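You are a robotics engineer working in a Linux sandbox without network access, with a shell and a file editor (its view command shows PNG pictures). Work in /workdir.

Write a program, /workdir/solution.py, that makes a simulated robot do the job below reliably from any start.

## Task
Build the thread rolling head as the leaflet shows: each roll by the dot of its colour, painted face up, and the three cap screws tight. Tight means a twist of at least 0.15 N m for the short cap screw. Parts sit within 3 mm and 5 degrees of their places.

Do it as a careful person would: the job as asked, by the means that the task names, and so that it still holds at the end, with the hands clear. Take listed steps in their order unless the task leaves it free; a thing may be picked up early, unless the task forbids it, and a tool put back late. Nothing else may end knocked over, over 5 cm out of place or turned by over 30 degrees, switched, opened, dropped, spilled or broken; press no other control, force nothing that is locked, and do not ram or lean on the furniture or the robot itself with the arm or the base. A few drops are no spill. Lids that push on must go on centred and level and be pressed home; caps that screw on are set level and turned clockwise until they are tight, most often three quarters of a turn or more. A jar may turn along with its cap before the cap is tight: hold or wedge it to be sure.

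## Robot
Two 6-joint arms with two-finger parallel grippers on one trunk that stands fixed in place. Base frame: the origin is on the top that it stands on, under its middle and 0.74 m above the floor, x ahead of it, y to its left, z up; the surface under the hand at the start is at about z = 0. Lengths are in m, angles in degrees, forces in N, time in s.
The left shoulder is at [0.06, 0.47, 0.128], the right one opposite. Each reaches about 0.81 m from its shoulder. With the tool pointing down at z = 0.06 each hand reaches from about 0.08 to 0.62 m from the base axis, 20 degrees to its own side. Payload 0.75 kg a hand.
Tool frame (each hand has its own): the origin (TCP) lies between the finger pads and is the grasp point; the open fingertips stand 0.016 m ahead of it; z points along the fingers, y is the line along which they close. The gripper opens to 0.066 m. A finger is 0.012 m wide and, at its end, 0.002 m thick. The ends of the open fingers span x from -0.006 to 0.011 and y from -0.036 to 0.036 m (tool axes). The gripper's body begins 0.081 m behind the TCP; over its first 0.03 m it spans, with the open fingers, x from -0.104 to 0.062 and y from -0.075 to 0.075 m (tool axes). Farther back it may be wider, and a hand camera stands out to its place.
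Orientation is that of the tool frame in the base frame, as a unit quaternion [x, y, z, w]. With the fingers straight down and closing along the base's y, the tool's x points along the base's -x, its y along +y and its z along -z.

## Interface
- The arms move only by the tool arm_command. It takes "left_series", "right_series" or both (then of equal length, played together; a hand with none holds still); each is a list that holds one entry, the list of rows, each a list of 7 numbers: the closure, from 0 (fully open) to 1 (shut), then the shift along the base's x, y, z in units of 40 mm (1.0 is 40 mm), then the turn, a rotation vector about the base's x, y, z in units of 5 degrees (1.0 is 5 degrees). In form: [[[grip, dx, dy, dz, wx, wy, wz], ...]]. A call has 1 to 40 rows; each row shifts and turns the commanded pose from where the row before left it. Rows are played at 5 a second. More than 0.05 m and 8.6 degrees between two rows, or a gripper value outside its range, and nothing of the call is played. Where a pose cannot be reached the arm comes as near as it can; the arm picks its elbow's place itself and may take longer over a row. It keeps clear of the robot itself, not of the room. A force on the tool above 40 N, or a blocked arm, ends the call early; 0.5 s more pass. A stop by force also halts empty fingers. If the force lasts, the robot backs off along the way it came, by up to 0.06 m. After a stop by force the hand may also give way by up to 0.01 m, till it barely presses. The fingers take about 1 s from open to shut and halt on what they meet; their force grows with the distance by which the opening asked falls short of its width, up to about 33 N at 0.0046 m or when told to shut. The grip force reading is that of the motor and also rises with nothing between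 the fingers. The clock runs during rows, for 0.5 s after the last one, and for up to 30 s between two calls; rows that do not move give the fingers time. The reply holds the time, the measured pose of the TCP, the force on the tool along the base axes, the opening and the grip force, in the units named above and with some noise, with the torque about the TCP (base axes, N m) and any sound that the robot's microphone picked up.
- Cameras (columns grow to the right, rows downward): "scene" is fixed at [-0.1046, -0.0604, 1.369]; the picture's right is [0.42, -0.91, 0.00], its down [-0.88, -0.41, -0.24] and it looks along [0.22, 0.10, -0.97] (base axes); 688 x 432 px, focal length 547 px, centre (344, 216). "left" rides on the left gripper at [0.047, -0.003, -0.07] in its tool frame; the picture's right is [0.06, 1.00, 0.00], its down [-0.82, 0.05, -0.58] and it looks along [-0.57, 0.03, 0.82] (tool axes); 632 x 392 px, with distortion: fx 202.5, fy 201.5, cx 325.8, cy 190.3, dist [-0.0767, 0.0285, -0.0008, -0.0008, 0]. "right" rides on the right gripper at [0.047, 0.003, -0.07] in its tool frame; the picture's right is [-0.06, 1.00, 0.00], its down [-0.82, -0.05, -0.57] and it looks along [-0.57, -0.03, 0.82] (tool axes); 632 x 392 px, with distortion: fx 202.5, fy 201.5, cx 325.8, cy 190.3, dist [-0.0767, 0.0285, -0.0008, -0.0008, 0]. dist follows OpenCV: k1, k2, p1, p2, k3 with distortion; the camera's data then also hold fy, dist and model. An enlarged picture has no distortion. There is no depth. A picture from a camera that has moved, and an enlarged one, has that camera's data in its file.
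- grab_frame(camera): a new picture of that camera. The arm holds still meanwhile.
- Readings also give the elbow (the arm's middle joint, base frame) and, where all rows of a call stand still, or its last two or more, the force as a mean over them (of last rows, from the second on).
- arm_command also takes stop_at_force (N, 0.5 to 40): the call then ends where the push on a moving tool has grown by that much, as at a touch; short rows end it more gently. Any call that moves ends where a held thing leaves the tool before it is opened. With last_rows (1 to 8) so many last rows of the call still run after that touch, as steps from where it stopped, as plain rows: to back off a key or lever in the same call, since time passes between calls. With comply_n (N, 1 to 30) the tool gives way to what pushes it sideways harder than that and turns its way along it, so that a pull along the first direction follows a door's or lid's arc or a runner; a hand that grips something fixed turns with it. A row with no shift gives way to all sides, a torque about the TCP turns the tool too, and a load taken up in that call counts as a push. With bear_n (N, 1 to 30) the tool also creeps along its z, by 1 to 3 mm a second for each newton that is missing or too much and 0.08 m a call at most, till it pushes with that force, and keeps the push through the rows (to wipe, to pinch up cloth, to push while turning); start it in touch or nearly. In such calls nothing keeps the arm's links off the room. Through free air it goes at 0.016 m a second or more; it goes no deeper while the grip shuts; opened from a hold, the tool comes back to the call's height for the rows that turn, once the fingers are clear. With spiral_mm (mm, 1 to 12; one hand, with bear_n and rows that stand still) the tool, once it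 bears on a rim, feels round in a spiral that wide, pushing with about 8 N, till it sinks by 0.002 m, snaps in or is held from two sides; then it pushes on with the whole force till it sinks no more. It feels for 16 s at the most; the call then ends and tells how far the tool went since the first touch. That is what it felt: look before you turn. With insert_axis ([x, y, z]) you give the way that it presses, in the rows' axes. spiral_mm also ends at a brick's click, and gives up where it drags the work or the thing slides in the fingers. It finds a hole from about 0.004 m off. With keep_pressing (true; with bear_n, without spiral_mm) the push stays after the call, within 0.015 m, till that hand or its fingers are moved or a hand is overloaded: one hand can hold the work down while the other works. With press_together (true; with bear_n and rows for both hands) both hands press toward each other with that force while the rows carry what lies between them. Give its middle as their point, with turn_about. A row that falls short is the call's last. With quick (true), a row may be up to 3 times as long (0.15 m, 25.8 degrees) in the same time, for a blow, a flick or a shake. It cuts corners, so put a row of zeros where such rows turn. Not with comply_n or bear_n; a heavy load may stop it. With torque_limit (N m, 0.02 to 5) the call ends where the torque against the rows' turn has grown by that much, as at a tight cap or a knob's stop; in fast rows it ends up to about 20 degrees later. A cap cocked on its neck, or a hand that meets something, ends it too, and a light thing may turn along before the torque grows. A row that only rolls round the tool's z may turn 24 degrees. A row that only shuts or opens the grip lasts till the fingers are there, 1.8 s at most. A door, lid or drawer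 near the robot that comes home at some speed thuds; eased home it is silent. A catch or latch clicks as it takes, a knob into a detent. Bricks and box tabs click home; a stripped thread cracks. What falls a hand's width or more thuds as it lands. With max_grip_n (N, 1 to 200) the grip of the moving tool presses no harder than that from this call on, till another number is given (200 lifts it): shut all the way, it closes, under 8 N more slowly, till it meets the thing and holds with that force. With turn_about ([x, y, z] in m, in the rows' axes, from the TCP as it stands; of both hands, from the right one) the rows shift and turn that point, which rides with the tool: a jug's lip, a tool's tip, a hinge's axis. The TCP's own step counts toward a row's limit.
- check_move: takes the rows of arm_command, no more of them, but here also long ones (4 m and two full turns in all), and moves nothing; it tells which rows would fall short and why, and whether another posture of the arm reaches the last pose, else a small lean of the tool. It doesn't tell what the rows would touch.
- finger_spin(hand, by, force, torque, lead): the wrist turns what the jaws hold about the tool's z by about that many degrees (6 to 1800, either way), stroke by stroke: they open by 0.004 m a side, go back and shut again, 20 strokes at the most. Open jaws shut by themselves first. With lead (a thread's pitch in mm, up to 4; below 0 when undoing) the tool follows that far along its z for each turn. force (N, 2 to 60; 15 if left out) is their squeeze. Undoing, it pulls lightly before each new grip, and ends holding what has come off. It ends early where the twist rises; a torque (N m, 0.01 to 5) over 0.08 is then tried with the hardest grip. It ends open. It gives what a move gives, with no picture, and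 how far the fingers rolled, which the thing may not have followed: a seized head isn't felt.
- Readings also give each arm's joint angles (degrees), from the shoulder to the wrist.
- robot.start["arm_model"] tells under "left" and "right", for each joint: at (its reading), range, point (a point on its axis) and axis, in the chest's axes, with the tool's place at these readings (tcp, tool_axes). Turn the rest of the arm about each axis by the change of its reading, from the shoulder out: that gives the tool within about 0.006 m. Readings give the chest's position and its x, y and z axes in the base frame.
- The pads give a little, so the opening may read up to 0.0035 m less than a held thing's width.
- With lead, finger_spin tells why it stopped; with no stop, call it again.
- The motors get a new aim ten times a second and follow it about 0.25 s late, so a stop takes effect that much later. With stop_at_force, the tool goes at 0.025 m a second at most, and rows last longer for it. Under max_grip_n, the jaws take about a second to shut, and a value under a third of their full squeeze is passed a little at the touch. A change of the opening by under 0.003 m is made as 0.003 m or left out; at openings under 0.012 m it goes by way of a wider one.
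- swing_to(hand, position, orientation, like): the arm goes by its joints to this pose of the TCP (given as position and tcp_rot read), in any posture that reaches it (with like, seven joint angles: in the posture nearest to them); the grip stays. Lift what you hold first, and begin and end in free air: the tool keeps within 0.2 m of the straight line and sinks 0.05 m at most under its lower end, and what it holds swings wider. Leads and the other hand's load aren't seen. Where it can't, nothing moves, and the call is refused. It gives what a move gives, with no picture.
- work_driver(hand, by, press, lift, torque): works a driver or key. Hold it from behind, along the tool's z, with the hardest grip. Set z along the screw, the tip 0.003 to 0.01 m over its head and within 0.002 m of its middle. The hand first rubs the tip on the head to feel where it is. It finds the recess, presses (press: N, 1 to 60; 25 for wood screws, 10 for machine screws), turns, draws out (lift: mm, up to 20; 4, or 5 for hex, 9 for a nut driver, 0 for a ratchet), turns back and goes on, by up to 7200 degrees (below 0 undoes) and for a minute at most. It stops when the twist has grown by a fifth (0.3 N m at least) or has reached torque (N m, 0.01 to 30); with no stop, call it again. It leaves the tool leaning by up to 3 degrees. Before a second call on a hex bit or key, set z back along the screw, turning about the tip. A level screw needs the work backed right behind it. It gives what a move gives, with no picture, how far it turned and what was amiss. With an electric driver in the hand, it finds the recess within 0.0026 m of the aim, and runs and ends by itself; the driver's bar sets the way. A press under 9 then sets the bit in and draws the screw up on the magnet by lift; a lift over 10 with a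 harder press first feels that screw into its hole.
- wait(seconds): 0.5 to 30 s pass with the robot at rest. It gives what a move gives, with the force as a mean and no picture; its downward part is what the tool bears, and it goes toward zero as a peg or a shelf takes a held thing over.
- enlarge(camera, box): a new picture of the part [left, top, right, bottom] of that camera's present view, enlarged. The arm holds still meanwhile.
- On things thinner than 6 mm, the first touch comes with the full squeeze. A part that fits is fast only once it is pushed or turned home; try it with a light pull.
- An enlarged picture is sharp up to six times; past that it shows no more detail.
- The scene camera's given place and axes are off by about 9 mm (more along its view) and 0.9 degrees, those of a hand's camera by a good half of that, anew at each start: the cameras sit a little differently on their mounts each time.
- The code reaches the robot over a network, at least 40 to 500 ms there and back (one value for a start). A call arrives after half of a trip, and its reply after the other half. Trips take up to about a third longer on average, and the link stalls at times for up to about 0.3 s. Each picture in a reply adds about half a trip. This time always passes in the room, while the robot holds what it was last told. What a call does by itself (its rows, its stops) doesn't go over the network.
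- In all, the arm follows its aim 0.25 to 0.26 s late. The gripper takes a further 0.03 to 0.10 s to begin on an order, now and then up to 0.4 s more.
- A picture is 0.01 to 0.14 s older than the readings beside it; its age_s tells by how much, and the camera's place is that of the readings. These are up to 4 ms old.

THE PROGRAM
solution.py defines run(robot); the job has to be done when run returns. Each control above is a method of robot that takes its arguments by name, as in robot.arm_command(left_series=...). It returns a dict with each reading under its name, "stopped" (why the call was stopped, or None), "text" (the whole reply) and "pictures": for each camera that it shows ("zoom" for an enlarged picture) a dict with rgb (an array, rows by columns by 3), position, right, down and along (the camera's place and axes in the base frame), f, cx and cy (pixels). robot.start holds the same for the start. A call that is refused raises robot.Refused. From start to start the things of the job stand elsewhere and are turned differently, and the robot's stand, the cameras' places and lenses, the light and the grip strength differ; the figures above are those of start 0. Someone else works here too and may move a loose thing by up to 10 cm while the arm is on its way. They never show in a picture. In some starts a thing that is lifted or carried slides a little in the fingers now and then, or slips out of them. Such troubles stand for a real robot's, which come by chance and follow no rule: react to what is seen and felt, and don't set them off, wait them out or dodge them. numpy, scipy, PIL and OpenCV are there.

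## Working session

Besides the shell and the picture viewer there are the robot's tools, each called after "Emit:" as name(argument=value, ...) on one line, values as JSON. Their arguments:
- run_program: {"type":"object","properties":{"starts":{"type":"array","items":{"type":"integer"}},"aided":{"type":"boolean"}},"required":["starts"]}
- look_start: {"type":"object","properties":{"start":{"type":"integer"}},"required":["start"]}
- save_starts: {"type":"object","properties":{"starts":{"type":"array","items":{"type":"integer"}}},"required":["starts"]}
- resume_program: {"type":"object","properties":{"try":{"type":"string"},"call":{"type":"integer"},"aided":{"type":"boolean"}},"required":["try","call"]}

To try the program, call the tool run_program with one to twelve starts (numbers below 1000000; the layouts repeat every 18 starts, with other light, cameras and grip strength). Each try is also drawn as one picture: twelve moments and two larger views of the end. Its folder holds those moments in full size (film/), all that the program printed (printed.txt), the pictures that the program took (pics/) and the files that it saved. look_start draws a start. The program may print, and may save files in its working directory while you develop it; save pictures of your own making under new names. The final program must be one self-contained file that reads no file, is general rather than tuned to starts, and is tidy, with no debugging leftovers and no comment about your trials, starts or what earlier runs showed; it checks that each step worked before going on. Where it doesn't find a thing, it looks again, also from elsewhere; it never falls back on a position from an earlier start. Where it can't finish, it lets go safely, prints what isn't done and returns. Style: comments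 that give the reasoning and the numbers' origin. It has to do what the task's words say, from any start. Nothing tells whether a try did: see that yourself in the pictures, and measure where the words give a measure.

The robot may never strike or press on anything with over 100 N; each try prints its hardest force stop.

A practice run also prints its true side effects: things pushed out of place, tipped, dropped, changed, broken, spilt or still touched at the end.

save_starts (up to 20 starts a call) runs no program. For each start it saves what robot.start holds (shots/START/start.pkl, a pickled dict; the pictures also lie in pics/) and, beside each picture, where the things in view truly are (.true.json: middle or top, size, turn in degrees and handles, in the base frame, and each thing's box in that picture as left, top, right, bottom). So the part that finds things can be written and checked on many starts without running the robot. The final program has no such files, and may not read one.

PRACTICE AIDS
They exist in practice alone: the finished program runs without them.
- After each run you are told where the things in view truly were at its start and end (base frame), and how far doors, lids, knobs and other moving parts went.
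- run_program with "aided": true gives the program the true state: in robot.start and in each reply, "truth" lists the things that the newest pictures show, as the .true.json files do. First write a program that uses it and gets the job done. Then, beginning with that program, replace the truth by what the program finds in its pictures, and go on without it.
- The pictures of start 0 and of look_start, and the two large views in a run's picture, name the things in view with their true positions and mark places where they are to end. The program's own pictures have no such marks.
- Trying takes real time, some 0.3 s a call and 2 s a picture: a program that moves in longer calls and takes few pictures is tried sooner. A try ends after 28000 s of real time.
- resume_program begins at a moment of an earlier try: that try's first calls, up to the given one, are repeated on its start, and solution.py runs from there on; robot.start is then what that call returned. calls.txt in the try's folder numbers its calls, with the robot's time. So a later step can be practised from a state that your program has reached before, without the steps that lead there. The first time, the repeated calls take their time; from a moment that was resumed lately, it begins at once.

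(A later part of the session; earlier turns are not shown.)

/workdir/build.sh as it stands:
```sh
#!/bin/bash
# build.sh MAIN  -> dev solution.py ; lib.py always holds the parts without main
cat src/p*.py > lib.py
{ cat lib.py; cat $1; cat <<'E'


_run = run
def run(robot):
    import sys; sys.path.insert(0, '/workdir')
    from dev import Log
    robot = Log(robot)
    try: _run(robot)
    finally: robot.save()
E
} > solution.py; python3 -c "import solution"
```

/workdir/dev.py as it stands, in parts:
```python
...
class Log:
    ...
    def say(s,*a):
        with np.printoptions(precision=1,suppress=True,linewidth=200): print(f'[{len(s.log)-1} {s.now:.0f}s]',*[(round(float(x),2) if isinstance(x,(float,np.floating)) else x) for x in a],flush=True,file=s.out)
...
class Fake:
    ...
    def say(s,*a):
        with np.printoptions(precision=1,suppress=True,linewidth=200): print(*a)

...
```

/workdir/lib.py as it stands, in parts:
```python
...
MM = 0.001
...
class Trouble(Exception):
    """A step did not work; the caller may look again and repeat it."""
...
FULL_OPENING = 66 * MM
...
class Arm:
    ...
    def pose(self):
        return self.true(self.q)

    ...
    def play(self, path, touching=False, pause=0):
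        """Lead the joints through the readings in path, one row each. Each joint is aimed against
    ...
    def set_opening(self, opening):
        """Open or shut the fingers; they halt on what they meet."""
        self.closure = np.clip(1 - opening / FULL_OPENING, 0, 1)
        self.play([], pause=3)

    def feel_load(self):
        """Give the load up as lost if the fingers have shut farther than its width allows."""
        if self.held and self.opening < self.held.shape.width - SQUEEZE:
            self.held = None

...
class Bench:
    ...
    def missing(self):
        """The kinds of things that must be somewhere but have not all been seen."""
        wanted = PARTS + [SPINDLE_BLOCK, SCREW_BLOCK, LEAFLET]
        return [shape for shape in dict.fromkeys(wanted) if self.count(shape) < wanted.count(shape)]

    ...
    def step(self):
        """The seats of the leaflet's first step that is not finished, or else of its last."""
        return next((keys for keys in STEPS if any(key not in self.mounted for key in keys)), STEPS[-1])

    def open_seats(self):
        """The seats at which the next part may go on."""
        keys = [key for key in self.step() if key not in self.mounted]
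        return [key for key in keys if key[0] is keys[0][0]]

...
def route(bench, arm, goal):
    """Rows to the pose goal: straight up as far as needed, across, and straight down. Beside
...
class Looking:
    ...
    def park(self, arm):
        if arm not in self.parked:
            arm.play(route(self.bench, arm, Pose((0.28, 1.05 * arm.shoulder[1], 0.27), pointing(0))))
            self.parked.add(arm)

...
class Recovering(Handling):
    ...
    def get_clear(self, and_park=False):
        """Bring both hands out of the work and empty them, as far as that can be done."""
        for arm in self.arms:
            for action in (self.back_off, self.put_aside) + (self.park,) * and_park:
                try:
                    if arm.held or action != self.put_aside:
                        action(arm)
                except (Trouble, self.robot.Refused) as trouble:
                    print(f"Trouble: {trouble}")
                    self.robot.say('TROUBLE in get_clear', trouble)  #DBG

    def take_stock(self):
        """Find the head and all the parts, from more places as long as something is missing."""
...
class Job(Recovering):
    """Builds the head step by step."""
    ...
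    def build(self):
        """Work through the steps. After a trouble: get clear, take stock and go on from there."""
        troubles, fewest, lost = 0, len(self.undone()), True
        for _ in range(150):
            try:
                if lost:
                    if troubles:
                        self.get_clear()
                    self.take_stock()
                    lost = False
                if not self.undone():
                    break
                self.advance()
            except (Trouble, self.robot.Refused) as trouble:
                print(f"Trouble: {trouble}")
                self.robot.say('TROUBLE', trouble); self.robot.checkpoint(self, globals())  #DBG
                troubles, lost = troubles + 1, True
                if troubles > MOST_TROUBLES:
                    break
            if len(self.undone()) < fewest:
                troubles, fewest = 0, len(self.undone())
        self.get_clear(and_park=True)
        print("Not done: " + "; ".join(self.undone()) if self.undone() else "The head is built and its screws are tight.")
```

```bash
cd /workdir; cat sl.py dr.sh; cat src/p1_arm.py
```

```text
# sl.py RUNS: every real slip: hand place, time since grip, where the part lay afterwards
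import pickle,sys,numpy as np
for run in sys.argv[1:]:
    try: lg,notes=pickle.load(open(run+'/log.pkl','rb'))
    except Exception: continue
    tg=0
    for i,(n,kw,r,tag) in enumerate(lg):
        if n=='arm_command':
            h='left' if 'left_series' in kw else 'right'; rows=kw[h+'_series'][0]
            if len(rows)==3 and rows[0][0]==1 and not np.any(np.array(rows)[:,1:]): tg=r['time_s']; pg=np.array(r[h+'_position'])
        if r.get('stopped') and 'left the tool' in r['stopped']:
            p=np.array(r[h+'_position']); key=tag.split()[-1] if 'roll' not in tag else tag.split()[0]+' thread'
            before=[np.array(t['centre']) for l in lg[:i-4] for t in l[2].get('truth') or [] if key in t['name'] and np.linalg.norm(np.array(t['centre'])[:2]-pg[:2])>.015]
            new={}
            for l in lg[i:i+34]:
                for t in l[2].get('truth') or []:
                    if key in t['name'] and 'block' not in t['name'] and not any(np.linalg.norm(np.array(t['centre'])-b)<.003 for b in before): new[0]=(t['centre'],t['tilt'])
            print(run[5:],tag,'dt %.1f'%(r['time_s']-tg),'moved %.0f'%(np.linalg.norm((p-pg)[:2])*1e3),'z %.0f'%(p[2]*1e3),'->',new.get(0), new and 'off %.0f'%(np.linalg.norm(np.array(new[0][0][:2])-p[:2])*1e3))
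for r in "$@"; do echo ${r:9}; grep -E "DROP|TROUBLE [^d]|\] (fallen|perched|push|hand over) " $r/say.txt | sed -E 's/ [0-9]+s\]/]/; s/TROUBLE the/T/; s/ +/ /g' | cut -c1-150 | awk '{k=$2" "$3" "$4" "$5; if(k!=p && k!=q)print; q=p; p=k}' | head -${N:-11}; done


# ---------------------------------------------------------------- the arms

# The upper arm is cranked, 0.06 m aside on 0.30 m, so it leads the shoulder's reading by this.
CRANK = np.arctan2(0.06, 0.30)
# Joint ranges of robot.start["arm_model"] less a reserve. The elbow also stays off the stretched
# arm (11 degrees) and the wrist off its singular straight position.
JOINT_LOW = np.array([-172, -101, 28, -172, 8, -172]) * DEG
JOINT_HIGH = np.array([172, 68, 175, 172, 124, 172]) * DEG
# The robot keeps an arm from turning more than 77 degrees toward its trunk (check_move tells).
WAIST_INWARD = 76.7 * DEG
# A planned pose keeps this far from all these limits, to leave room for corrections.
SPARE = np.array([1.2, 3, 7, 20, 4, 10]) * DEG
FULL_OPENING = 66 * MM
VIEW = (632, 392)                   # a hand camera's picture, in pixels
SQUEEZE = 4.5 * MM                  # the pads give by 3.5 mm at most
TIP = 16 * MM                       # the fingertips stand this far ahead of the TCP


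class Arm:
    """One arm: its kinematics, their calibration, and moves that allow for joint friction.

    Poses that go in and out are true poses. The readings are motor angles; `offset` turns them
    into true joint angles, `base` is how the arm truly stands, and `mount` is the camera's true
    pose on the tool.
    """

    def __init__(self, robot, name):
        self.robot, self.name = robot, name
        start = robot.start
        model = start["arm_model"][name]
        points = np.array(model["point"])
        self.shoulder = points[1] + start["chest position"]
        self.links = length(np.diff([points[1], points[3], points[5], model["tcp"]], axis=0))
        # The left arm is the right one mirrored: waist and both rolls count the other way.
        way = np.sign(model["axis"][0][2])
        self.signs = np.array([way, 1, 1, way, 1, way])
        self.low, self.high = JOINT_LOW.copy(), JOINT_HIGH.copy()
        (self.high if way > 0 else self.low)[0] = way * WAIST_INWARD
        self.offset, self.base = np.zeros(6), Pose()
        self.read(start)
        self.lens = start["pictures"][name]
        self.read_mount = self.nominal(self.q).inverse() * camera_pose(self.lens)
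        self.mount = self.read_mount
        self.lose_aim()
        self.closure = 0.0
        self.held = None
        self.cast = None                # its camera's colour shift
        self.calibrated = False
        self.shunned = []               # readings at which something went wrong

    # ---- kinematics

    def chain(self, q):
        """Elbow, wrist, TCP, tool rotation and joint axes for joint angles q (..., 6)."""
        q = np.asarray(q)
        waist = about(EZ, q[..., 0])
        fore = waist @ about(EY, q[..., 1] + q[..., 2])
        rolled = fore @ about(EZ, q[..., 3])
        R = rolled @ about(EY, q[..., 4]) @ about(EZ, q[..., 5])
        elbow = self.shoulder + self.links[0] * (waist @ about(EY, q[..., 1] + CRANK))[..., 2]
        wrist = elbow + self.links[1] * fore[..., 2]
        axes = np.stack([waist[..., 2], waist[..., 1], waist[..., 1], fore[..., 2],
                         rolled[..., 1], R[..., 2]], -2)
        return elbow, wrist, wrist + self.links[2] * R[..., 2], R, axes

    def nominal(self, q):
        return Pose(*self.chain(q)[2:4])

    def inverse(self, p, R):
        """Joint angles for TCP poses (..., 3) and (..., 3, 3), elbow up; NaN beyond the reach."""
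        upper, fore, tool = self.links
        w = p - tool * R[..., 2] - self.shoulder
        span = length(w)
        waist = np.arctan2(w[..., 1], w[..., 0])
        slope = np.arctan2(length(w[..., :2]), w[..., 2])
        far = span >= upper + fore
        span = np.clip(span, 0.02, upper + fore - 1e-9)
        shoulder = slope - np.arccos((upper**2 + span**2 - fore**2) / (2 * upper * span)) - CRANK
        forearm = slope + np.arccos((fore**2 + span**2 - upper**2) / (2 * fore * span))
        M = np.swapaxes(about(EZ, waist) @ about(EY, forearm), -1, -2) @ R
        q = np.stack([waist, shoulder, forearm - shoulder, np.arctan2(M[..., 1, 2], M[..., 0, 2]),
                      np.arccos(np.clip(M[..., 2, 2], -1, 1)),
                      np.arctan2(M[..., 2, 1], -M[..., 2, 0])], -1)
        return np.where(far[..., None], np.nan, q)

    def true(self, q):
        return self.base * self.nominal(q + self.offset)

    def solve(self, p, R, spare=0.0):
        """The readings at which the tool truly has these poses; NaN where it cannot."""
        q = self.inverse(self.base.inverse()(p), self.base.R.T @ R) - self.offset
        # A joint that has been pushed past a limit may stay there, or the arm could not get away.
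        low, high = np.minimum(self.low, self.q - 0.2 * DEG), np.maximum(self.high, self.q + 0.2 * DEG)
        fine = np.all((q > low + spare) & (q < high - spare), -1)
        return np.where(fine[..., None], q, np.nan)

    def tools(self, q):
        """Positions and rotations of the tool for an array of readings."""
        _, _, p, R, _ = self.chain(q + self.offset)
        return self.base(p), self.base.R @ R

    def reaches(self, pose):
        return not np.isnan(self.solve(pose.p, pose.R)[0])

    @property
    def pose(self):
        return self.true(self.q)

    def calibrate(self, views):
        """Find the joints' offsets and the camera's mount from views of one resting thing, each
        the readings and the thing's pose as the camera saw it. Returns the thing's pose in the
        arm's own frame, and the misfit in units of a view's usual error (0.25 mm, 0.12 degrees)."""
        first = self.nominal(views[0][0]) * self.read_mount * views[0][1]
        level, middle = flat(*first.p[:2], 0, first.yaw), 0.04 * EZ
        # How far each unknown may stray. The waist's offset cannot be told from a turned base.
        spread = np.r_[np.array([0.01, 0.6, 0.6, 2.5, 2, 2.5]) * DEG, 0.003, 0.003, 0.007, [0.5 * DEG] * 3,
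                       0.1, 0.1, 0.003, 0.5 * DEG, 0.5 * DEG, 0.5]

        def misses(x):
            x = x * spread
            mount, thing = self.read_mount.nudged(x[6:12]), level.nudged(x[12:])
            seen = [self.nominal(q + x[:6]) * mount * pose for q, pose in views]
            return np.r_[np.ravel([[(s(middle) - thing(middle)) / (0.25 * MM),
                                    rotvec(s.R @ thing.R.T) / (0.12 * DEG)] for s in seen]), x / spread]

        best = least_squares(misses, least_squares(misses, np.zeros(18)).x, loss="soft_l1", f_scale=2)
        x = best.x * spread
        self.offset, self.mount = x[:6], self.read_mount.nudged(x[6:12])
        return level.nudged(x[12:]), np.sqrt(np.mean(best.fun[:-18]**2))

    # ---- readings

    def read(self, reply):
        """Take joint angles from a reply. Their own reading is rounded to 0.1 degree (0.9 mm at
        the tool), so they are refined with the TCP and the elbow, which read to 0.1 mm."""
        get = lambda key: np.array(reply[f"{self.name}_{key}"], float)
        q = get("joint angles")[[0, 1, 3, 4, 5, 6]] * DEG * self.signs
        elbow, wrist, tcp, R, axes = self.chain(q)
        pivots = np.array([self.shoulder, self.shoulder, elbow, wrist, wrist, wrist])
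        at_elbow = np.cross(axes, elbow - pivots) * (np.arange(6) < 2)[:, None]
        A = np.vstack([np.cross(axes, tcp - pivots).T / (0.08 * MM), at_elbow.T / (0.15 * MM),
                       axes.T / (0.06 * DEG), np.eye(6) / (0.04 * DEG)])
        b = np.r_[(get("position") - tcp) / (0.08 * MM), (get("elbow") - elbow) / (0.15 * MM),
                  rotvec(Rotation.from_quat(get("tcp_rot")).as_matrix() @ R.T) / (0.06 * DEG),
                  np.zeros(6)]
        self.q = q + np.linalg.lstsq(A, b, rcond=None)[0]
        self.opening = float(get("gripper_width"))
        self.torque = get("torque")
        self.force = get("ft_force")  #DBG
        self.reply = reply

    def angles_of(self, picture):
        """The readings at the moment of a picture; the arm creeps a little after a move."""
        tool = camera_pose(picture) * self.read_mount.inverse()
        q = self.inverse(tool.p, tool.R)
        q = self.q + wrap(q - self.q)
        return q if np.all(np.abs(q - self.q) < 3 * DEG) else self.q

    # ---- moves

    def give(self, q):
        """How far each joint sags under the arm's weight, and its slack: how far its aim must lead
        it before friction lets it slide. Both grow with the levers of the links beyond the joint
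        (in m); the factors are fitted to commanded and read angles of slow moves."""
        elbow, wrist, tcp, _, axes = self.chain(q)
        upper, fore, hand = (axes @ np.cross(EZ, link) for link in np.diff([self.shoulder, elbow, wrist, tcp], axis=0))
        on_elbow = 0.75 * fore[2] + 0.3 * hand[2]
        on_shoulder = upper[1] + on_elbow
        sag = np.array([0, 2.6 * on_shoulder, 3 * on_elbow, 3 * hand[3], 3 * hand[4], 0])
        slack = np.array([0.15, 0.1 + 1.7 * abs(on_shoulder), 0.36, 0.15, 0.17, 0.09])
        return sag * DEG, slack * DEG

    def lose_aim(self):
        """Where the robot's aim is not known, it is the one at which the arm would rest so."""
        self.aim = self.q - self.give(self.q)[0]

    def play(self, path, touching=False, pause=0):
        """Lead the joints through the readings in path, one row each. Each joint is aimed against
        its sag, and ahead by its slack in its direction of travel."""
        rows, at, aim, way = [], self.q.copy(), self.aim, np.zeros(6)
        for q in list(path) + [None] * pause:
            new = aim
            if q is not None:
                moving = np.abs(q - at) > 0.01 * DEG
                way, at = np.where(moving, np.sign(q - at), way), np.where(moving, q, at)
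                sag, slack = self.give(at)
                new = at - sag + way * slack
            a, b = self.nominal(aim), self.nominal(new)
            shift, spin = (b.p - a.p) / 0.04, rotvec(b.R @ a.R.T) / (5 * DEG)
            # A row may shift by 1.25 units and turn by 1.72, or by 4.8 if it only rolls.
            rolls = np.allclose(new[:5], aim[:5], atol=1e-7)
            parts = int(max(length(shift) / 1.24, length(spin) / (4.7 if rolls else 1.7))) + 1
            rows += [[float(self.closure), *(shift / parts).tolist(), *(spin / parts).tolist()]] * parts
            aim = new
        before = self.q  #DBG
        for i in range(0, len(rows), 40):
            self.read(self.robot.arm_command(**{self.name + "_series": [rows[i:i + 40]]}))
            stop, short = self.reply["stopped"], "out of reach" in self.reply["text"]
            if stop or short:
                self.robot.say('STOP', stop, [l for l in self.reply['text'].split('\n') if 'reach' in l], self.q / DEG, at / DEG)  #DBG
                self.lose_aim()
                if short:
                    self.shunned.append(at)
                self.feel_load()
                raise Trouble(f"the {self.name} arm was stopped: {stop or 'out of reach'}")
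        self.robot.note('play', self.name, at=at, aim=aim, q=self.q, before=before, way=way, touching=touching)  #DBG
        self.aim = aim
        # Half of what the joints ended up off is put down to their aims: a move's own scatter is as
        # large as the lasting error. In touch it is the work that holds a joint back.
        if not touching:
            self.aim = aim + 0.5 * np.abs(way) * (self.q - at)

    def between(self, a, b, step=35 * MM):
        """Rows from readings a to b along a straight line in joint space, easing in and out."""
        ts = np.linspace(0, 1, 9)[:, None]
        _, _, p, R, _ = self.chain(a + ts * (b - a))
        far = length(np.diff(p, axis=0)).max() * 8
        spin = length(rotvec(R[1:] @ np.swapaxes(R[:-1], 1, 2))).max() * 8
        count = int(max(far / step, spin / (7.6 * DEG))) + 1
        pace = np.ones(count) if count < 3 else np.r_[0.5, np.ones(count - 1), 0.5]
        return list(a + (np.cumsum(pace) / pace.sum())[:, None] * (b - a))

    def line(self, goal, step=25 * MM, start=None):
        """Rows along a straight line of the tool to the pose goal."""
        start = start or self.pose
        count = int(max(length(goal.p - start.p) / step, length(rotvec(goal.R @ start.R.T)) / (7 * DEG))) + 1
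        return self.through([start.toward(goal, (k + 1) / count) for k in range(count)])

    def through(self, poses):
        """Rows through these poses of the tool."""
        path = self.solve(np.array([x.p for x in poses]), np.array([x.R for x in poses]))
        if np.isnan(path).any():
            raise Trouble("a pose is out of reach")
        return list(path)

    def ease_to(self, goal, point=np.zeros(3), step=10 * MM, touching=False):
        """A slow straight move that is exact for a point of the tool frame.

        Every joint that moves stops about 0.1 degree off, so the waist and the wrist's joints stay
        as they are if they are nearly right; shoulder and elbow make up for the wrist.
        """
        path = np.array(self.line(goal, step))
        idle = (np.abs(path - self.q).max(0) < 0.5 * DEG) & (np.arange(6) > 2)
        for q in path:
            place = self.true(q)(point)
            q[idle] = self.q[idle]
            now = self.true(q)(point)
            rates = np.array([self.true(q + 1e-5 * e)(point) - now for e in np.eye(6)[:3]]) / 1e-5
            q[:3] += np.linalg.solve(rates.T, place - now)
        if np.abs(path[:, 0] - self.q[0]).max() * length((goal(point) - self.shoulder)[:2]) < 0.9 * MM:
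            path[:, 0] = self.q[0]
        path = [self.q, *path]
        # The first row only takes up the slack, the last is short, and the pause lets it settle.
        path.insert(-1, 0.25 * path[-2] + 0.75 * path[-1])
        path[0] = self.q + np.clip(path[1] - self.q, -0.011 * DEG, 0.011 * DEG)
        self.play(path, touching, pause=3)

    def off_by(self, goal, point=np.zeros(3)):
        return self.pose(point) - goal(point)

    def trim(self, goal, point, across):
        """Turn the waist till a point of the tool is that near to its goal's bearing. The waist
        rests while the tool moves up or down, so this lasts."""
        for _ in range(7):
            now, there = ((pose(point) - self.shoulder)[:2] for pose in (self.pose, goal))
            angle = wrap(np.arctan2(*there[::-1]) - np.arctan2(*now[::-1]))
            self.robot.say('    trim', angle * length(now) / MM, self.off_by(goal, point) / MM)  #DBG
            if abs(angle) * length(now) < across:
                break
            self.play([self.q + angle * np.eye(6)[0]], pause=2)
            across *= 1.1

    def settle(self, goal, point, low, across):
        """Bring a point of the tool the last few mm to its goal: at most 1.3 mm higher, that much
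        lower and that far aside. Each move scatters by about as much, so it may take several. The
        last is always downward, which is the most exact."""
        for leniency in np.linspace(1, 1.5, 6):
            off = self.off_by(goal, point) / leniency
            if -low < off[2] < 1.3 * MM and length(off[:2]) < across:
                break
            if off[2] < 0:
                self.ease_to(goal.shifted(4 * MM * EZ), point, 4 * MM)
            self.ease_to(goal, point, 4 * MM)
            self.robot.say('    settle', self.off_by(goal, point) / MM)  #DBG
            if length(self.off_by(goal, point)) > 9 * MM:
                raise Trouble(f"something is in the way of the {self.name} hand")

    def roll_to(self, reading):
        """Roll the tool about its z alone, which goes three times as fast as other turns."""
        angle = reading - self.q[5]
        angles = np.linspace(0, angle, int(abs(angle) / (23 * DEG)) + 2)
        angles[0] = 0.02 * DEG * np.sign(angle)
        self.play(self.q + np.outer(angles, np.eye(6)[5]), touching=True)

    def roll_room(self):
        """The readings of the last joint between which the tool may roll where it is."""
        ends = self.q[5] + np.sort(self.reply[f"{self.name} joints allow a turn about the tool's z of"]) * DEG
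        return np.clip(ends + (10 * DEG, -10 * DEG), -160 * DEG, 160 * DEG)

    def set_opening(self, opening):
        """Open or shut the fingers; they halt on what they meet."""
        self.closure = np.clip(1 - opening / FULL_OPENING, 0, 1)
        self.play([], pause=3)

    def feel_load(self):
        """Give the load up as lost if the fingers have shut farther than its width allows."""
        if self.held and self.opening < self.held.shape.width - SQUEEZE:
            self.held = None

    # ---- its camera

    def shoot(self, box):
        """An enlarged picture of the box (left, top, right, bottom), moved to fit the view."""
        box, size = np.reshape(box, (2, 2)), np.array(VIEW)
        box = box - np.minimum(box[0], 0) - np.maximum(box[1] - size, 0)
        reply = self.robot.enlarge(camera=self.name, box=np.clip(box, 0, size).astype(int).ravel().tolist())
        return Shot(reply["pictures"]["zoom"], self)

    def shoot_at(self, points, margin):
        """An enlarged picture that holds the points with a margin around them."""
        v = (self.pose * self.mount).inverse()(np.atleast_2d(points))
        depth = np.maximum(v[:, 2:], 0.03)
        xy = np.clip(v[:, :2] / depth, -1.8, 1.8)
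        r2 = np.sum(xy**2, 1, keepdims=True)
        k1, k2 = self.lens["dist"][:2]
        pixels = xy * (1 + k1 * r2 + k2 * r2**2) * self.lens["f"] + (self.lens["cx"], self.lens["cy"])
        pad = self.lens["f"] * margin / depth
        low, high = (pixels - pad).min(0), (pixels + pad).max(0)
        half = np.array(VIEW) / 2 * np.clip(((high - low) / VIEW).max(), 1 / 6, 1)  # sharp up to six times
        return self.shoot([(low + high) / 2 - half, (low + high) / 2 + half])


def camera_pose(picture):
    """A picture's given camera pose, with x right, y down and z along the view."""
    U, _, V = np.linalg.svd(np.array([picture["right"], picture["down"], picture["along"]]).T)
    return Pose(picture["position"], U @ V)
```

```bash
cd /workdir; for d in runs/029_*; do echo "== $d"; grep -iE "trouble|not done|built" $d/printed.txt | head -12; done; cat dev.py
```

```text
== runs/029_start100
Trouble: the left arm was stopped: stopped in row 4 (left hand): the held thing left the tool; the commanded pose is now the measured one
Trouble: the fingers missed the yellow roll
Trouble: the right arm was stopped: stopped in row 9 (right hand): the held thing left the tool; the commanded pose is now the measured one
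The head is built and its screws are tight.
== runs/029_start101
Trouble: the fingers missed the plate
The head is built and its screws are tight.
== runs/029_start102
The head is built and its screws are tight.
== runs/029_start103
Trouble: the left arm was stopped: stopped in row 8 (left hand): the held thing left the tool; the commanded pose is now the measured one
Trouble: the spindle is not where it was
Trouble: the spindle is not where it was
Trouble: the spindle is not where it was
Trouble: the spindle is not where it was
Trouble: the spindle is not where it was
Trouble: the spindle is not where it was
Trouble: the spindle is not where it was
Trouble: the spindle is not where it was
Trouble: the spindle is not where it was
Trouble: the spindle is not where it was
Trouble: the spindle is not where it was
== runs/029_start104
Trouble: the fingers missed the yellow roll
The head is built and its screws are tight.
== runs/029_start105
The head is built and its screws are tight.
== runs/029_start106
The head is built and its screws are tight.
== runs/029_start107
Trouble: the left arm was stopped: stopped in row 10 (left hand): the held thing left the tool; the commanded pose is now the measured one
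Trouble: the right arm was stopped: stopped in row 11 (right hand): the held thing left the tool; the commanded pose is now the measured one
The head is built and its screws are tight.
== runs/029_start108
The head is built and its screws are tight.
== runs/029_start109
Trouble: the screw catches on its way down
Trouble: the right arm was stopped: stopped in row 5 (right hand): the held thing left the tool; the commanded pose is now the measured one
The head is built and its screws are tight.
== runs/029_start110
Trouble: the right arm was stopped: stopped in row 9 (right hand): the held thing left the tool; the commanded pose is now the measured one
The head is built and its screws are tight.
== runs/029_start111
Trouble: the ring is not in the fingers as it was taken
Trouble: the ring is not in the fingers as it was taken
Trouble: the screw cannot be put on as it is held
Trouble: there is no free way
Trouble: the head is nowhere to be seen
Trouble: there is no free way
Trouble: the head is nowhere to be seen
Trouble: there is no free way
Trouble: the head is nowhere to be seen
Trouble: there is no free way
Trouble: the head is nowhere to be seen
Trouble: there is no free way
"""development helpers: logging wrapper and loaders"""
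import numpy as np, pickle, time, glob, cv2
class Log:
    def __init__(s,robot):
        s.r=robot; s.start=robot.start; s.Refused=robot.Refused; s.log=[('start',{},s.strip(robot.start),None)]; s.tag=None; s.notes=[]; s.now=0; s.last=None; s.out=open('say.txt','w'); s.truth=robot.start.get('truth')
    def strip(s,r):
        o={k:v for k,v in r.items() if k!='pictures'}
        o['pictures']={c:{k:v for k,v in p.items() if k!='rgb'} for c,p in r.get('pictures',{}).items()}
        return o
    def note(s,*a,**k): s.notes.append((len(s.log)-1,a,pickle.loads(pickle.dumps(plain(k)))))
    def say(s,*a):
        with np.printoptions(precision=1,suppress=True,linewidth=200): print(f'[{len(s.log)-1} {s.now:.0f}s]',*[(round(float(x),2) if isinstance(x,(float,np.floating)) else x) for x in a],flush=True,file=s.out)
    def shot(s,sh): s.flush(); s.last=(len(s.log)-1,sh)
    def flush(s):
        if s.last: s.notes.append((s.last[0],('fits',),dict(fits=[(p.astype('f4'),g.astype('f2')) for p,g in s.last[1].fits[-8:]],held=plain(s.last[1].held and (s.last[1].held.shape.name,s.last[1].held.pose)))))
    def __getattr__(s,n):
        f=getattr(s.r,n)
        def g(**kw):
            t=time.time(); r=f(**kw); o=s.strip(r); o['real']=time.time()-t; s.now=r.get('time_s',s.now); s.truth=r.get('truth',s.truth)
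            s.log.append((n,kw,o,s.tag))
            if len(s.log)%50==0: s.save()
            return r
        return g
    def save(s): pickle.dump((s.log,s.notes),open('log.pkl','wb'))
def plain(x):
    if isinstance(x,dict): return {k:plain(v) for k,v in x.items()}
    if isinstance(x,(list,tuple)): return [plain(v) for v in x]
    if type(x).__name__=='Pose': return ('Pose',x.p,x.R)
    return x
def load(run,rgb=True):
    lg,notes=pickle.load(open(run+'/log.pkl','rb')); fs=[f for f in glob.glob(run+'/pics/*.png') if not f.split('/')[-1].startswith('000')]
    fs.sort(key=lambda f:int(f.split('/')[-1].split('_')[0]))
    out=[]; k=0; last=lg[0][2]
    for i,(n,kw,r,tag) in enumerate(lg):
        if 'left_position' in r: last=r
        if i and r['pictures']:
            p=dict(list(r['pictures'].values())[0]); p['file']=fs[k]; k+=1
            if rgb: p['rgb']=cv2.imread(p['file'])[:,:,::-1].copy()
            p['cam']=kw['camera']; p['read']=last; p['tag']=tag; p['truth']=r.get('truth'); p['i']=i; out.append(p)
    return lg,notes,out
class Fake:
    def __init__(s,lg): s.start=lg[0][2]
    def note(s,*a,**k): pass
    def shot(s,sh): pass
    def say(s,*a):
        with np.printoptions(precision=1,suppress=True,linewidth=200): print(*a)

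def _named(G):
    o={('cls',k):v for k,v in G.items() if isinstance(v,type) and k in('Pose','Solid','Arm','Shape','Thing','Bench','Job','Handling','Looking','Recovering')}
    for k,v in G.items():
        for x in (v if isinstance(v,list) else [v]):
            if type(x).__name__=='Shape' and k.isupper(): o['shape',x.name]=x
    return o
def dump_job(job,G,path):
    ids={id(v):k for k,v in _named(G).items()}; ids[id(job.robot)]=('robot',)
    class P(pickle.Pickler):
        def persistent_id(s,o): return ids.get(id(o))
    lens=[a.lens for a in job.arms]; rep=[a.reply for a in job.arms]
    for a in job.arms: a.lens={k:v for k,v in a.lens.items() if k!='rgb'}; a.reply={k:v for k,v in a.reply.items() if k!='pictures'}
    P(open(path,'wb')).dump(job.__dict__)
def load_job(robot,G,path,cls='Job'):
    N=_named(G); N[('robot',)]=robot
    class U(pickle.Unpickler):
        def persistent_load(s,k): return N[k]
    job=object.__new__(G[cls]); job.__dict__.update(U(open(path,'rb')).load()); return job
def _ck(s,job,G): dump_job(job,G,f'{s.dir}ck_{len(s.log)-1+s.base}.pkl')
Log.checkpoint=_ck; Log.dir=''; Log.base=0; Fake.checkpoint=lambda *a:None
class Replay:
    "returns the logged replies"
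    class Refused(Exception): pass
    def __init__(s,run):
        s.lg,_,ps=load(run); s.start=s.lg[0][2]; s.k=0; s.ps={p['i']:p for p in ps}
    def __getattr__(s,n):
        def g(**kw):
            s.k+=1
            if s.k>=len(s.lg): raise EOFError
            m,k2,r,_=s.lg[s.k]
            if m!=n: raise EOFError(f'call {s.k}: {n} but logged {m}')
            r=dict(r)
            if s.k in s.ps: r['pictures']={'zoom':s.ps[s.k]}
            return r
        return g
```

```bash
cd /workdir; timeout 500 python3 sl.py runs/02[0-7]_* runs/01[7-9]_* 2>&1 | cut -c1-170
```

```text
023_start19 ring dt 1.8 moved 1 z 45 -> ([0.263, 0.3, 0.121], 0) off 262
023_start20 tighten dt 15.8 moved 12 z 96 -> None {}
023_start20 tighten dt 3.9 moved 12 z 97 -> None {}
023_start20 tighten dt 15.9 moved 12 z 96 -> None {}
023_start22 plate dt 1.7 moved 1 z 58 -> ([0.202, 0.078, 0.164], 1) off 346
023_start23 tighten dt 4.8 moved 11 z 96 -> None {}
023_start23 tighten dt 4.4 moved 10 z 96 -> None {}
023_start25 spindle dt 4.7 moved 66 z 127 -> ([0.338, 0.038, 0.007], 90) off 10
023_start26 tighten dt 18.7 moved 4 z 96 -> None {}
023_start26 tighten dt 1.4 moved 1 z 101 -> None {}
023_start27 plate dt 4.8 moved 68 z 59 -> ([0.184, 0.067, 0.124], 0) off 203
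023_start28 tighten dt 8.7 moved 13 z 97 -> None {}
023_start29 tighten dt 11.7 moved 13 z 98 -> None {}
024_start40 blue roll dt 1.5 moved 1 z 60 -> ([0.172, -0.043, 0.013], 0) off 6
024_start40 yellow roll dt 4.7 moved 107 z 85 -> ([0.173, -0.224, 0.013], 0) off 68
026_start47 ring dt 1.8 moved 0 z 45 -> ([0.425, 0.211, 0.004], 0) off 5
026_start47 yellow roll dt 2.1 moved 1 z 66 -> ([0.259, -0.101, 0.013], 0) off 8
026_start48 plate dt 4.3 moved 86 z 80 -> ([0.505, 0.354, 0.011], 0) off 57
026_start48 plate dt 2.3 moved 1 z 58 -> ([0.504, 0.358, 0.011], 0) off 12
026_start49 yellow roll dt 4.6 moved 58 z 84 -> ([0.24, -0.212, 0.013], 0) off 44
026_start50 survey dt 22.3 moved 612 z 272 -> None {}
026_start51 plate dt 6.9 moved 195 z 119 -> ([0.385, 0.246, 0.011], 0) off 45
026_start53 tighten dt 7.9 moved 16 z 100 -> None {}
026_start59 tighten dt 0.8 moved 1 z 106 -> None {}
026_start59 tighten dt 7.5 moved 6 z 103 -> None {}
027_start60 screw dt 7.3 moved 287 z 53 -> ([0.263, -0.117, 0.005], 81) off 5
027_start64 yellow roll dt 5.8 moved 140 z 137 -> ([0.33, -0.125, 0.013], 180) off 50
027_start66 ring dt 2.1 moved 1 z 50 -> ([0.366, 0.314, 0.004], 0) off 4
027_start67 plate dt 2.3 moved 1 z 60 -> ([0.295, 0.52, 0.011], 0) off 11
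027_start69 plate dt 6.1 moved 204 z 130 -> ([0.38, 0.24, 0.011], 0) off 48
027_start69 screw dt 4.7 moved 2 z 167 -> ([0.383, 0.029, 0.005], 81) off 16
017_start2 tighten dt 12.6 moved 4 z 96 -> None {}
017_start2 tighten dt 3.2 moved 8 z 97 -> None {}
017_start6 tighten dt 13.2 moved 4 z 97 -> None {}
017_start7 blue roll dt 4.9 moved 83 z 114 -> ([0.212, -0.076, 0.013], 0) off 49
017_start8 tighten dt 5.5 moved 3 z 96 -> None {}
017_start9 plate dt 6.7 moved 228 z 102 -> ([0.131, 0.14, 0.011], 0) off 47
```

```bash
cd /workdir; cp m_drop.py m_drop_old.py; cat > m_drop.py <<'E'


class Opener:
    "opens the fingers part way through the next long move"
    def __init__(s, robot): s.__dict__.update(r=robot, plan=None)
    def __getattr__(s, n): return getattr(s.r, n)
    def __setattr__(s, n, v):
        if n == 'plan': s.__dict__[n] = v
        else: setattr(s.r, n, v)
    def arm_command(s, **kw):
        if s.plan:
            (name, [rows]), = kw.items()
            share, closure = s.plan; s.plan = None
            k = min(int(share * len(rows)), len(rows) - 2)
            kw = {name: [[([closure] + r[1:] if i >= k else r) for i, r in enumerate(rows)]]}
        return s.r.arm_command(**kw)


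class Dropper(Job):
    def __init__(self, robot):
        super().__init__(Opener(robot))
        self.rng = r = np.random.default_rng(int(abs(sum(robot.start['left_joint angles']) + sum(robot.start['right_joint angles'])) * 10) + SEED)
        self.todo = [list(x) for x in PLANS][r.integers(len(PLANS))]
        self.last = self.todo[-1]
        self.owed = dict(spindle=2, ring=1, roll=2, plate=9, screw=2)
        self.times = {}
        robot.say('plan', self.todo)

    def undone(self):
        u = super().undone()
        return u if self.todo or any(self.last in x and 'not on' in x for x in u) else []

    def advance(self):
        stage = self.bench.step()[0][0].name.split()[-1]
        order = ['spindle', 'ring', 'roll', 'plate', 'screw']
        self.todo = [k for k in self.todo if order.index(k) >= order.index(stage)] if self.bench.open_seats() else []
        if self.undone(): super().advance()

    def go(self, arm, goal):
        kind = arm.held and arm.held.shape.name.split()[-1]
        n = len(self.bench.mounted)
        if not (self.__dict__.get('armed') and kind in self.todo and self.times.get(n, 0) < self.owed[kind]):
            return super().go(arm, goal)
        self.armed = False
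        self.todo.remove(kind); self.times[n] = self.times.get(n, 0) + 1
        for other in self.arms:
            if other is not arm: self.park(other)
        self.parked.discard(arm)
        shape, start = arm.held.shape, arm.pose.p
        share = self.rng.uniform(-.15, .9)
        self.robot.plan = (max(share, 0), 1 - (shape.width + .008) / FULL_OPENING)
        with suppress(Trouble): arm.play(route(self.bench, arm, goal)[:40])
        self.robot.plan = None
        arm.set_opening(0); arm.feel_load()
        self.robot.say('DROP', shape.name, share, start / MM, arm.pose.p / MM, 'held' if arm.held else '')
        self.dropped = True
        raise Trouble('dropped')

    def deliver(self, arm, keys):
        self.armed = True
        try: super().deliver(arm, keys)
        finally: self.armed = False

    def build(self):
        troubles, fewest, lost = 0, 99, True
        for _ in range(150):
            try:
                if lost:
                    if troubles: self.get_clear()
                    self.take_stock()
                    lost = False
                    kind = self.bench.step()[0][0].name.split()[-1]
                    self.robot.say('STOCK', [s.name for s in self.bench.missing()])
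                if not self.undone(): break
                self.advance()
            except (Trouble, self.robot.Refused) as trouble:
                print(f"Trouble: {trouble}")
                self.robot.say('TROUBLE', trouble); self.robot.checkpoint(self, globals())
                troubles, lost = 1 if str(trouble) == 'dropped' else troubles + 1, True
                if troubles > 4: break
            if len(Job.undone(self)) < fewest: troubles, fewest = 0, len(Job.undone(self))
        self.get_clear(and_park=True)
        print("Not done: " + "; ".join(self.undone()) if self.undone() else "All drops recovered.", self.todo)


SEED = 0
PLANS = [['spindle'] * 6 + ['ring'] * 3, ['roll'] * 4 + ['plate'] * 5, ['plate'] * 4 + ['screw'] * 5]
def run(robot):
    Dropper(robot).build()
E
grep -n "_named" -A3 dev.py | head; sed -i "s/'Recovering')}/'Recovering','Dropper','Opener')}/" dev.py
./build.sh m_drop.py && python3 - <<'E'
import pickle,glob,numpy as np
for f in sorted(glob.glob('shots/*/start.pkl'))[:3]: print(f)
E
rm -rf src_030; cp -r src src_030
```

```text
48:def _named(G):
49-    o={('cls',k):v for k,v in G.items() if isinstance(v,type) and k in('Pose','Solid','Arm','Shape','Thing','Bench','Job','Handling','Looking','Recovering')}
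50-    for k,v in G.items():
51-        for x in (v if isinstance(v,list) else [v]):
--
55:    ids={id(v):k for k,v in _named(G).items()}; ids[id(job.robot)]=('robot',)
56-    class P(pickle.Pickler):
57-        def persistent_id(s,o): return ids.get(id(o))
58-    lens=[a.lens for a in job.arms]; rep=[a.reply for a in job.arms]
--
shots/0/start.pkl
shots/1/start.pkl
shots/10/start.pkl
```

Emit:
run_program(starts=[200,201,202,203,204,205,206,207,208,209,210,211], aided=true)

```text
start 200: the program ran to its end; ended at 1859 s after 915 calls; force stops 0; side effects: none; picture: runs/030_start200/film.png
truly, at the start (base frame, m): rolling head body middle [0.176, 0.084, 0.035], turned -132.0 degrees; roll spindle middle [0.317, 0.24, 0.036], turned -102.0 degrees; bronze thrust ring middle [0.255, 0.496, 0.004], turned -108.0 degrees; red thread roll middle [0.128, -0.227, 0.013], turned 156.0 degrees; roll spindle middle [0.308, 0.197, 0.036], turned -102.0 degrees; bronze thrust ring middle [0.385, 0.301, 0.004], turned -57.0 degrees; yellow thread roll middle [0.333, -0.298, 0.013], turned -156.0 degrees; roll spindle middle [0.299, 0.154, 0.036], turned -102.0 degrees; bronze thrust ring middle [0.141, 0.281, 0.004], turned 177.0 degrees; blue thread roll middle [0.135, -0.066, 0.013], turned -24.0 degrees; front plate middle [0.435, 0.403, 0.011], turned -31.0 degrees; short cap screw middle [0.174, -0.128, 0.005], turned 80.0 degrees; short cap screw middle [0.279, -0.097, 0.005], turned -92.0 degrees; short cap screw middle [0.319, -0.146, 0.005], turned -58.0 degrees; yellow hex key middle [0.373, -0.1, 0.065], turned 1.0 degrees; screw block middle [0.373, -0.034, 0.028], turned -89.0 degrees
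truly, at the end (base frame, m): rolling head body middle [0.21, 0.075, 0.035], turned -131.0 degrees; roll spindle middle [0.204, 0.048, 0.052], turned -70.0 degrees; bronze thrust ring middle [0.189, 0.093, 0.038], turned -102.0 degrees; red thread roll middle [0.189, 0.094, 0.056], turned 107.0 degrees; roll spindle middle [0.189, 0.093, 0.052], turned -161.0 degrees; bronze thrust ring middle [0.236, 0.084, 0.038], turned -93.0 degrees; yellow thread roll middle [0.236, 0.084, 0.056], turned -115.0 degrees; roll spindle middle [0.236, 0.084, 0.052], turned -116.0 degrees; bronze thrust ring middle [0.204, 0.047, 0.038], turned -140.0 degrees; blue thread roll middle [0.204, 0.048, 0.056], turned 10.0 degrees; front plate middle [0.215, 0.07, 0.08], turned -131.0 degrees; short cap screw middle [0.244, 0.045, 0.079], turned -59.0 degrees; short cap screw middle [0.269, 0.138, 0.005], turned 160.0 degrees; short cap screw middle [0.218, 0.119, 0.079], turned -119.0 degrees; spindle block middle [0.308, 0.197, 0.011], turned -102.0 degrees; yellow hex key middle [0.373, -0.1, 0.065], turned 1.0 degrees
Trouble: the left arm was stopped: stopped in row 28 (left hand): the held thing left the tool; the commanded pose is now the measured one
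Trouble: the fingers missed the red roll
Trouble: dropped
Trouble: dropped
Trouble: dropped
Trouble: dropped
Trouble: dropped
Trouble: dropped
Trouble: dropped
Trouble: dropped
Trouble: the screw cannot be brought to the head
Trouble: the screw cannot be brought to the head
Trouble: the screw cannot be brought to the head
Trouble: the screw cannot be brought to the head
Trouble: the screw cannot be brought to the head
Not done: screw 3 is not on; screw 1 is not tight; screw 2 is not tight; screw 3 is not tight ['screw']

start 201: the simulator could not run this start; take another

start 202: the simulator could not run this start; take another

start 203: the program ran to its end; ended at 2036 s after 1090 calls; force stops 0; side effects: none; picture: runs/030_start203/film.png
truly, at the start (base frame, m): rolling head body middle [0.161, 0.07, 0.035], turned 108.0 degrees; roll spindle middle [0.316, 0.196, 0.036], turned -94.0 degrees; bronze thrust ring middle [0.191, 0.366, 0.004], turned 0.0 degrees; red thread roll middle [0.203, -0.224, 0.013], turned -139.0 degrees; roll spindle middle [0.313, 0.152, 0.036], turned -94.0 degrees; bronze thrust ring middle [0.129, 0.179, 0.004], turned 148.0 degrees; yellow thread roll middle [0.16, -0.345, 0.013], turned 2.0 degrees; roll spindle middle [0.309, 0.108, 0.036], turned -94.0 degrees; bronze thrust ring middle [0.38, -0.057, 0.004], turned -176.0 degrees; blue thread roll middle [0.282, 0.005, 0.013], turned -125.0 degrees; front plate middle [0.356, 0.382, 0.011], turned -117.0 degrees; short cap screw middle [0.263, -0.059, 0.005], turned 49.0 degrees; short cap screw middle [0.362, -0.01, 0.005], turned -36.0 degrees; short cap screw middle [0.378, -0.151, 0.005], turned 114.0 degrees; yellow hex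 key middle [0.32, -0.246, 0.065], turned 0.0 degrees; spindle block middle [0.313, 0.152, 0.011], turned -94.0 degrees
truly, at the end (base frame, m): rolling head body middle [0.189, 0.086, 0.035], turned 109.0 degrees; roll spindle middle [0.216, 0.094, 0.052], turned -116.0 degrees; bronze thrust ring middle [0.184, 0.058, 0.038], turned 19.0 degrees; red thread roll middle [0.215, 0.094, 0.056], turned -80.0 degrees; roll spindle middle [0.168, 0.104, 0.052], turned -161.0 degrees; yellow thread roll middle [0.184, 0.058, 0.056], turned -115.0 degrees; roll spindle middle [0.184, 0.058, 0.052], turned -71.0 degrees; bronze thrust ring middle [0.168, 0.104, 0.038], turned 127.0 degrees; blue thread roll middle [0.168, 0.104, 0.056], turned 149.0 degrees; front plate middle [0.195, 0.081, 0.08], turned -131.0 degrees; short cap screw middle [0.223, 0.056, 0.079], turned -60.0 degrees; short cap screw middle [0.146, 0.071, 0.079], turned 63.0 degrees; short cap screw middle [0.311, 0.155, 0.019], turned -117.0 degrees; yellow hex key middle [0.32, -0.246, 0.065], turned 0.0 degrees; screw block middle [0.32, -0.18, 0.028], turned -90.0 degrees; job card middle [0.61, -0.42, 0.0], turned -85.0 degrees
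Trouble: dropped
Trouble: dropped
Trouble: dropped
Trouble: dropped
Trouble: dropped
Trouble: dropped
Trouble: dropped
Trouble: the screw had to be pushed free
Trouble: the screw had to be pushed free
Trouble: the screw had to be pushed free
Trouble: dropped
Trouble: the screw cannot be brought to the head
Trouble: the screw cannot be brought to the head
Trouble: the screw cannot be brought to the head
Trouble: the screw cannot be brought to the head
Trouble: the screw cannot be brought to the head
Not done: screw 3 is not on; screw 1 is not tight; screw 2 is not tight; screw 3 is not tight ['screw']

start 204: the simulator could not run this start; take another

start 205: the simulator could not run this start; take another

start 206: the simulator could not run this start; take another

start 207: the simulator could not run this start; take another

start 208: the simulator could not run this start; take another

start 209: the simulator could not run this start; take another

start 210: the simulator could not run this start; take another

start 211: the simulator could not run this start; take another
```

```bash
cd /workdir; ls -d runs/030* runs/031* 2>/dev/null; for d in runs/030_*; do echo "== $d: $(ls $d | wc -l) files, $(ls $d/pics 2>/dev/null | wc -l) pics"; tail -2 $d/say.txt 2>/dev/null | cut -c1-160; done; df -h /workdir | tail -1; free -m; du -sh runs
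```

```text
runs/030_start200
runs/030_start201
runs/030_start202
runs/030_start203
runs/030_start204
runs/030_start205
runs/030_start206
runs/030_start207
runs/030_start208
runs/030_start209
runs/030_start210
runs/030_start211
== runs/030_start200: 47 files, 738 pics
[910 1841s] STOCK []
[910 1841s] TROUBLE the screw cannot be brought to the head
== runs/030_start201: 23 files, 384 pics
[432 691s]   lying []
[432 691s] TROUBLE the spindle is not where it was
== runs/030_start202: 14 files, 402 pics
[373 676s] closer: missing ['spindle']
[377 680s] closer: missing ['spindle']
== runs/030_start203: 50 files, 900 pics
[1085 2024s] STOCK []
[1085 2024s] TROUBLE the screw cannot be brought to the head
== runs/030_start204: 23 files, 316 pics
[438 768s]   seated yellow roll 2 0.49 0.95 [-0.8  0.3  1.1] [ 0.1 -0.1 -0. ]
[438 768s] fetch plate left 3.66 [459.9 383.7  11. ] lean 0.04
== runs/030_start205: 17 files, 326 pics
[376 667s] closer: missing ['red roll']
[380 673s] closer: missing ['red roll']
== runs/030_start206: 19 files, 272 pics
[352 686s]   lower to -2.0 [-1.2 -0.5  0. ] [ 0.3 -0.8  6.6] 34.3
[382 740s] survey: missing ['red roll'] head [377.1  77.9  -0.2] 0.92 leaflet(511,50) leaflet(511,59) spindle block(297,266) screw block(371,-133) screw(463,-10
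== runs/030_start207: 18 files, 240 pics
[327 672s] DROP plate 0.56 [ 54.7 291.9  52.8] [216.9  61.4 140.9] 
[327 672s] TROUBLE dropped
== runs/030_start208: 12 files, 390 pics
[366 680s] closer: missing ['spindle']
[370 684s] closer: missing ['spindle']
== runs/030_start209: 17 files, 410 pics
[404 646s]   perched? spindle 0.42 0.61 [169.6  71.9  40.6] [ 0.9 -0.4 -0. ]
[406 651s]   perched? spindle 0.44 0.88 [194.  125.1  40.2] [-0.8 -0.6 -0.1]
== runs/030_start210: 15 files, 342 pics
[379 684s]   fallen? red roll [ 634.5 -415.5   13. ] 1552.33 [ 0  3  0 10 42  0  0  8 47  4] 0.35
[379 684s] closer: missing ['red roll']
== runs/030_start211: 17 files, 290 pics
[347 708s]   fallen? red roll [238.8  10.9  13. ] 1378.03 [ 0 25  0 25 51 30 28  9  0  0] 1.0
[347 708s]   perched? red roll 0.0 0.0 [352.7 -84.6  35.8] [0. 0. 1.]
/dev/vda        252G  9.1G   73G  12% /
               total        used        free      shared  buff/cache   available
Mem:            3984         319        3724          13         130        3665
Swap:              0           0           0
7.3G	runs
```

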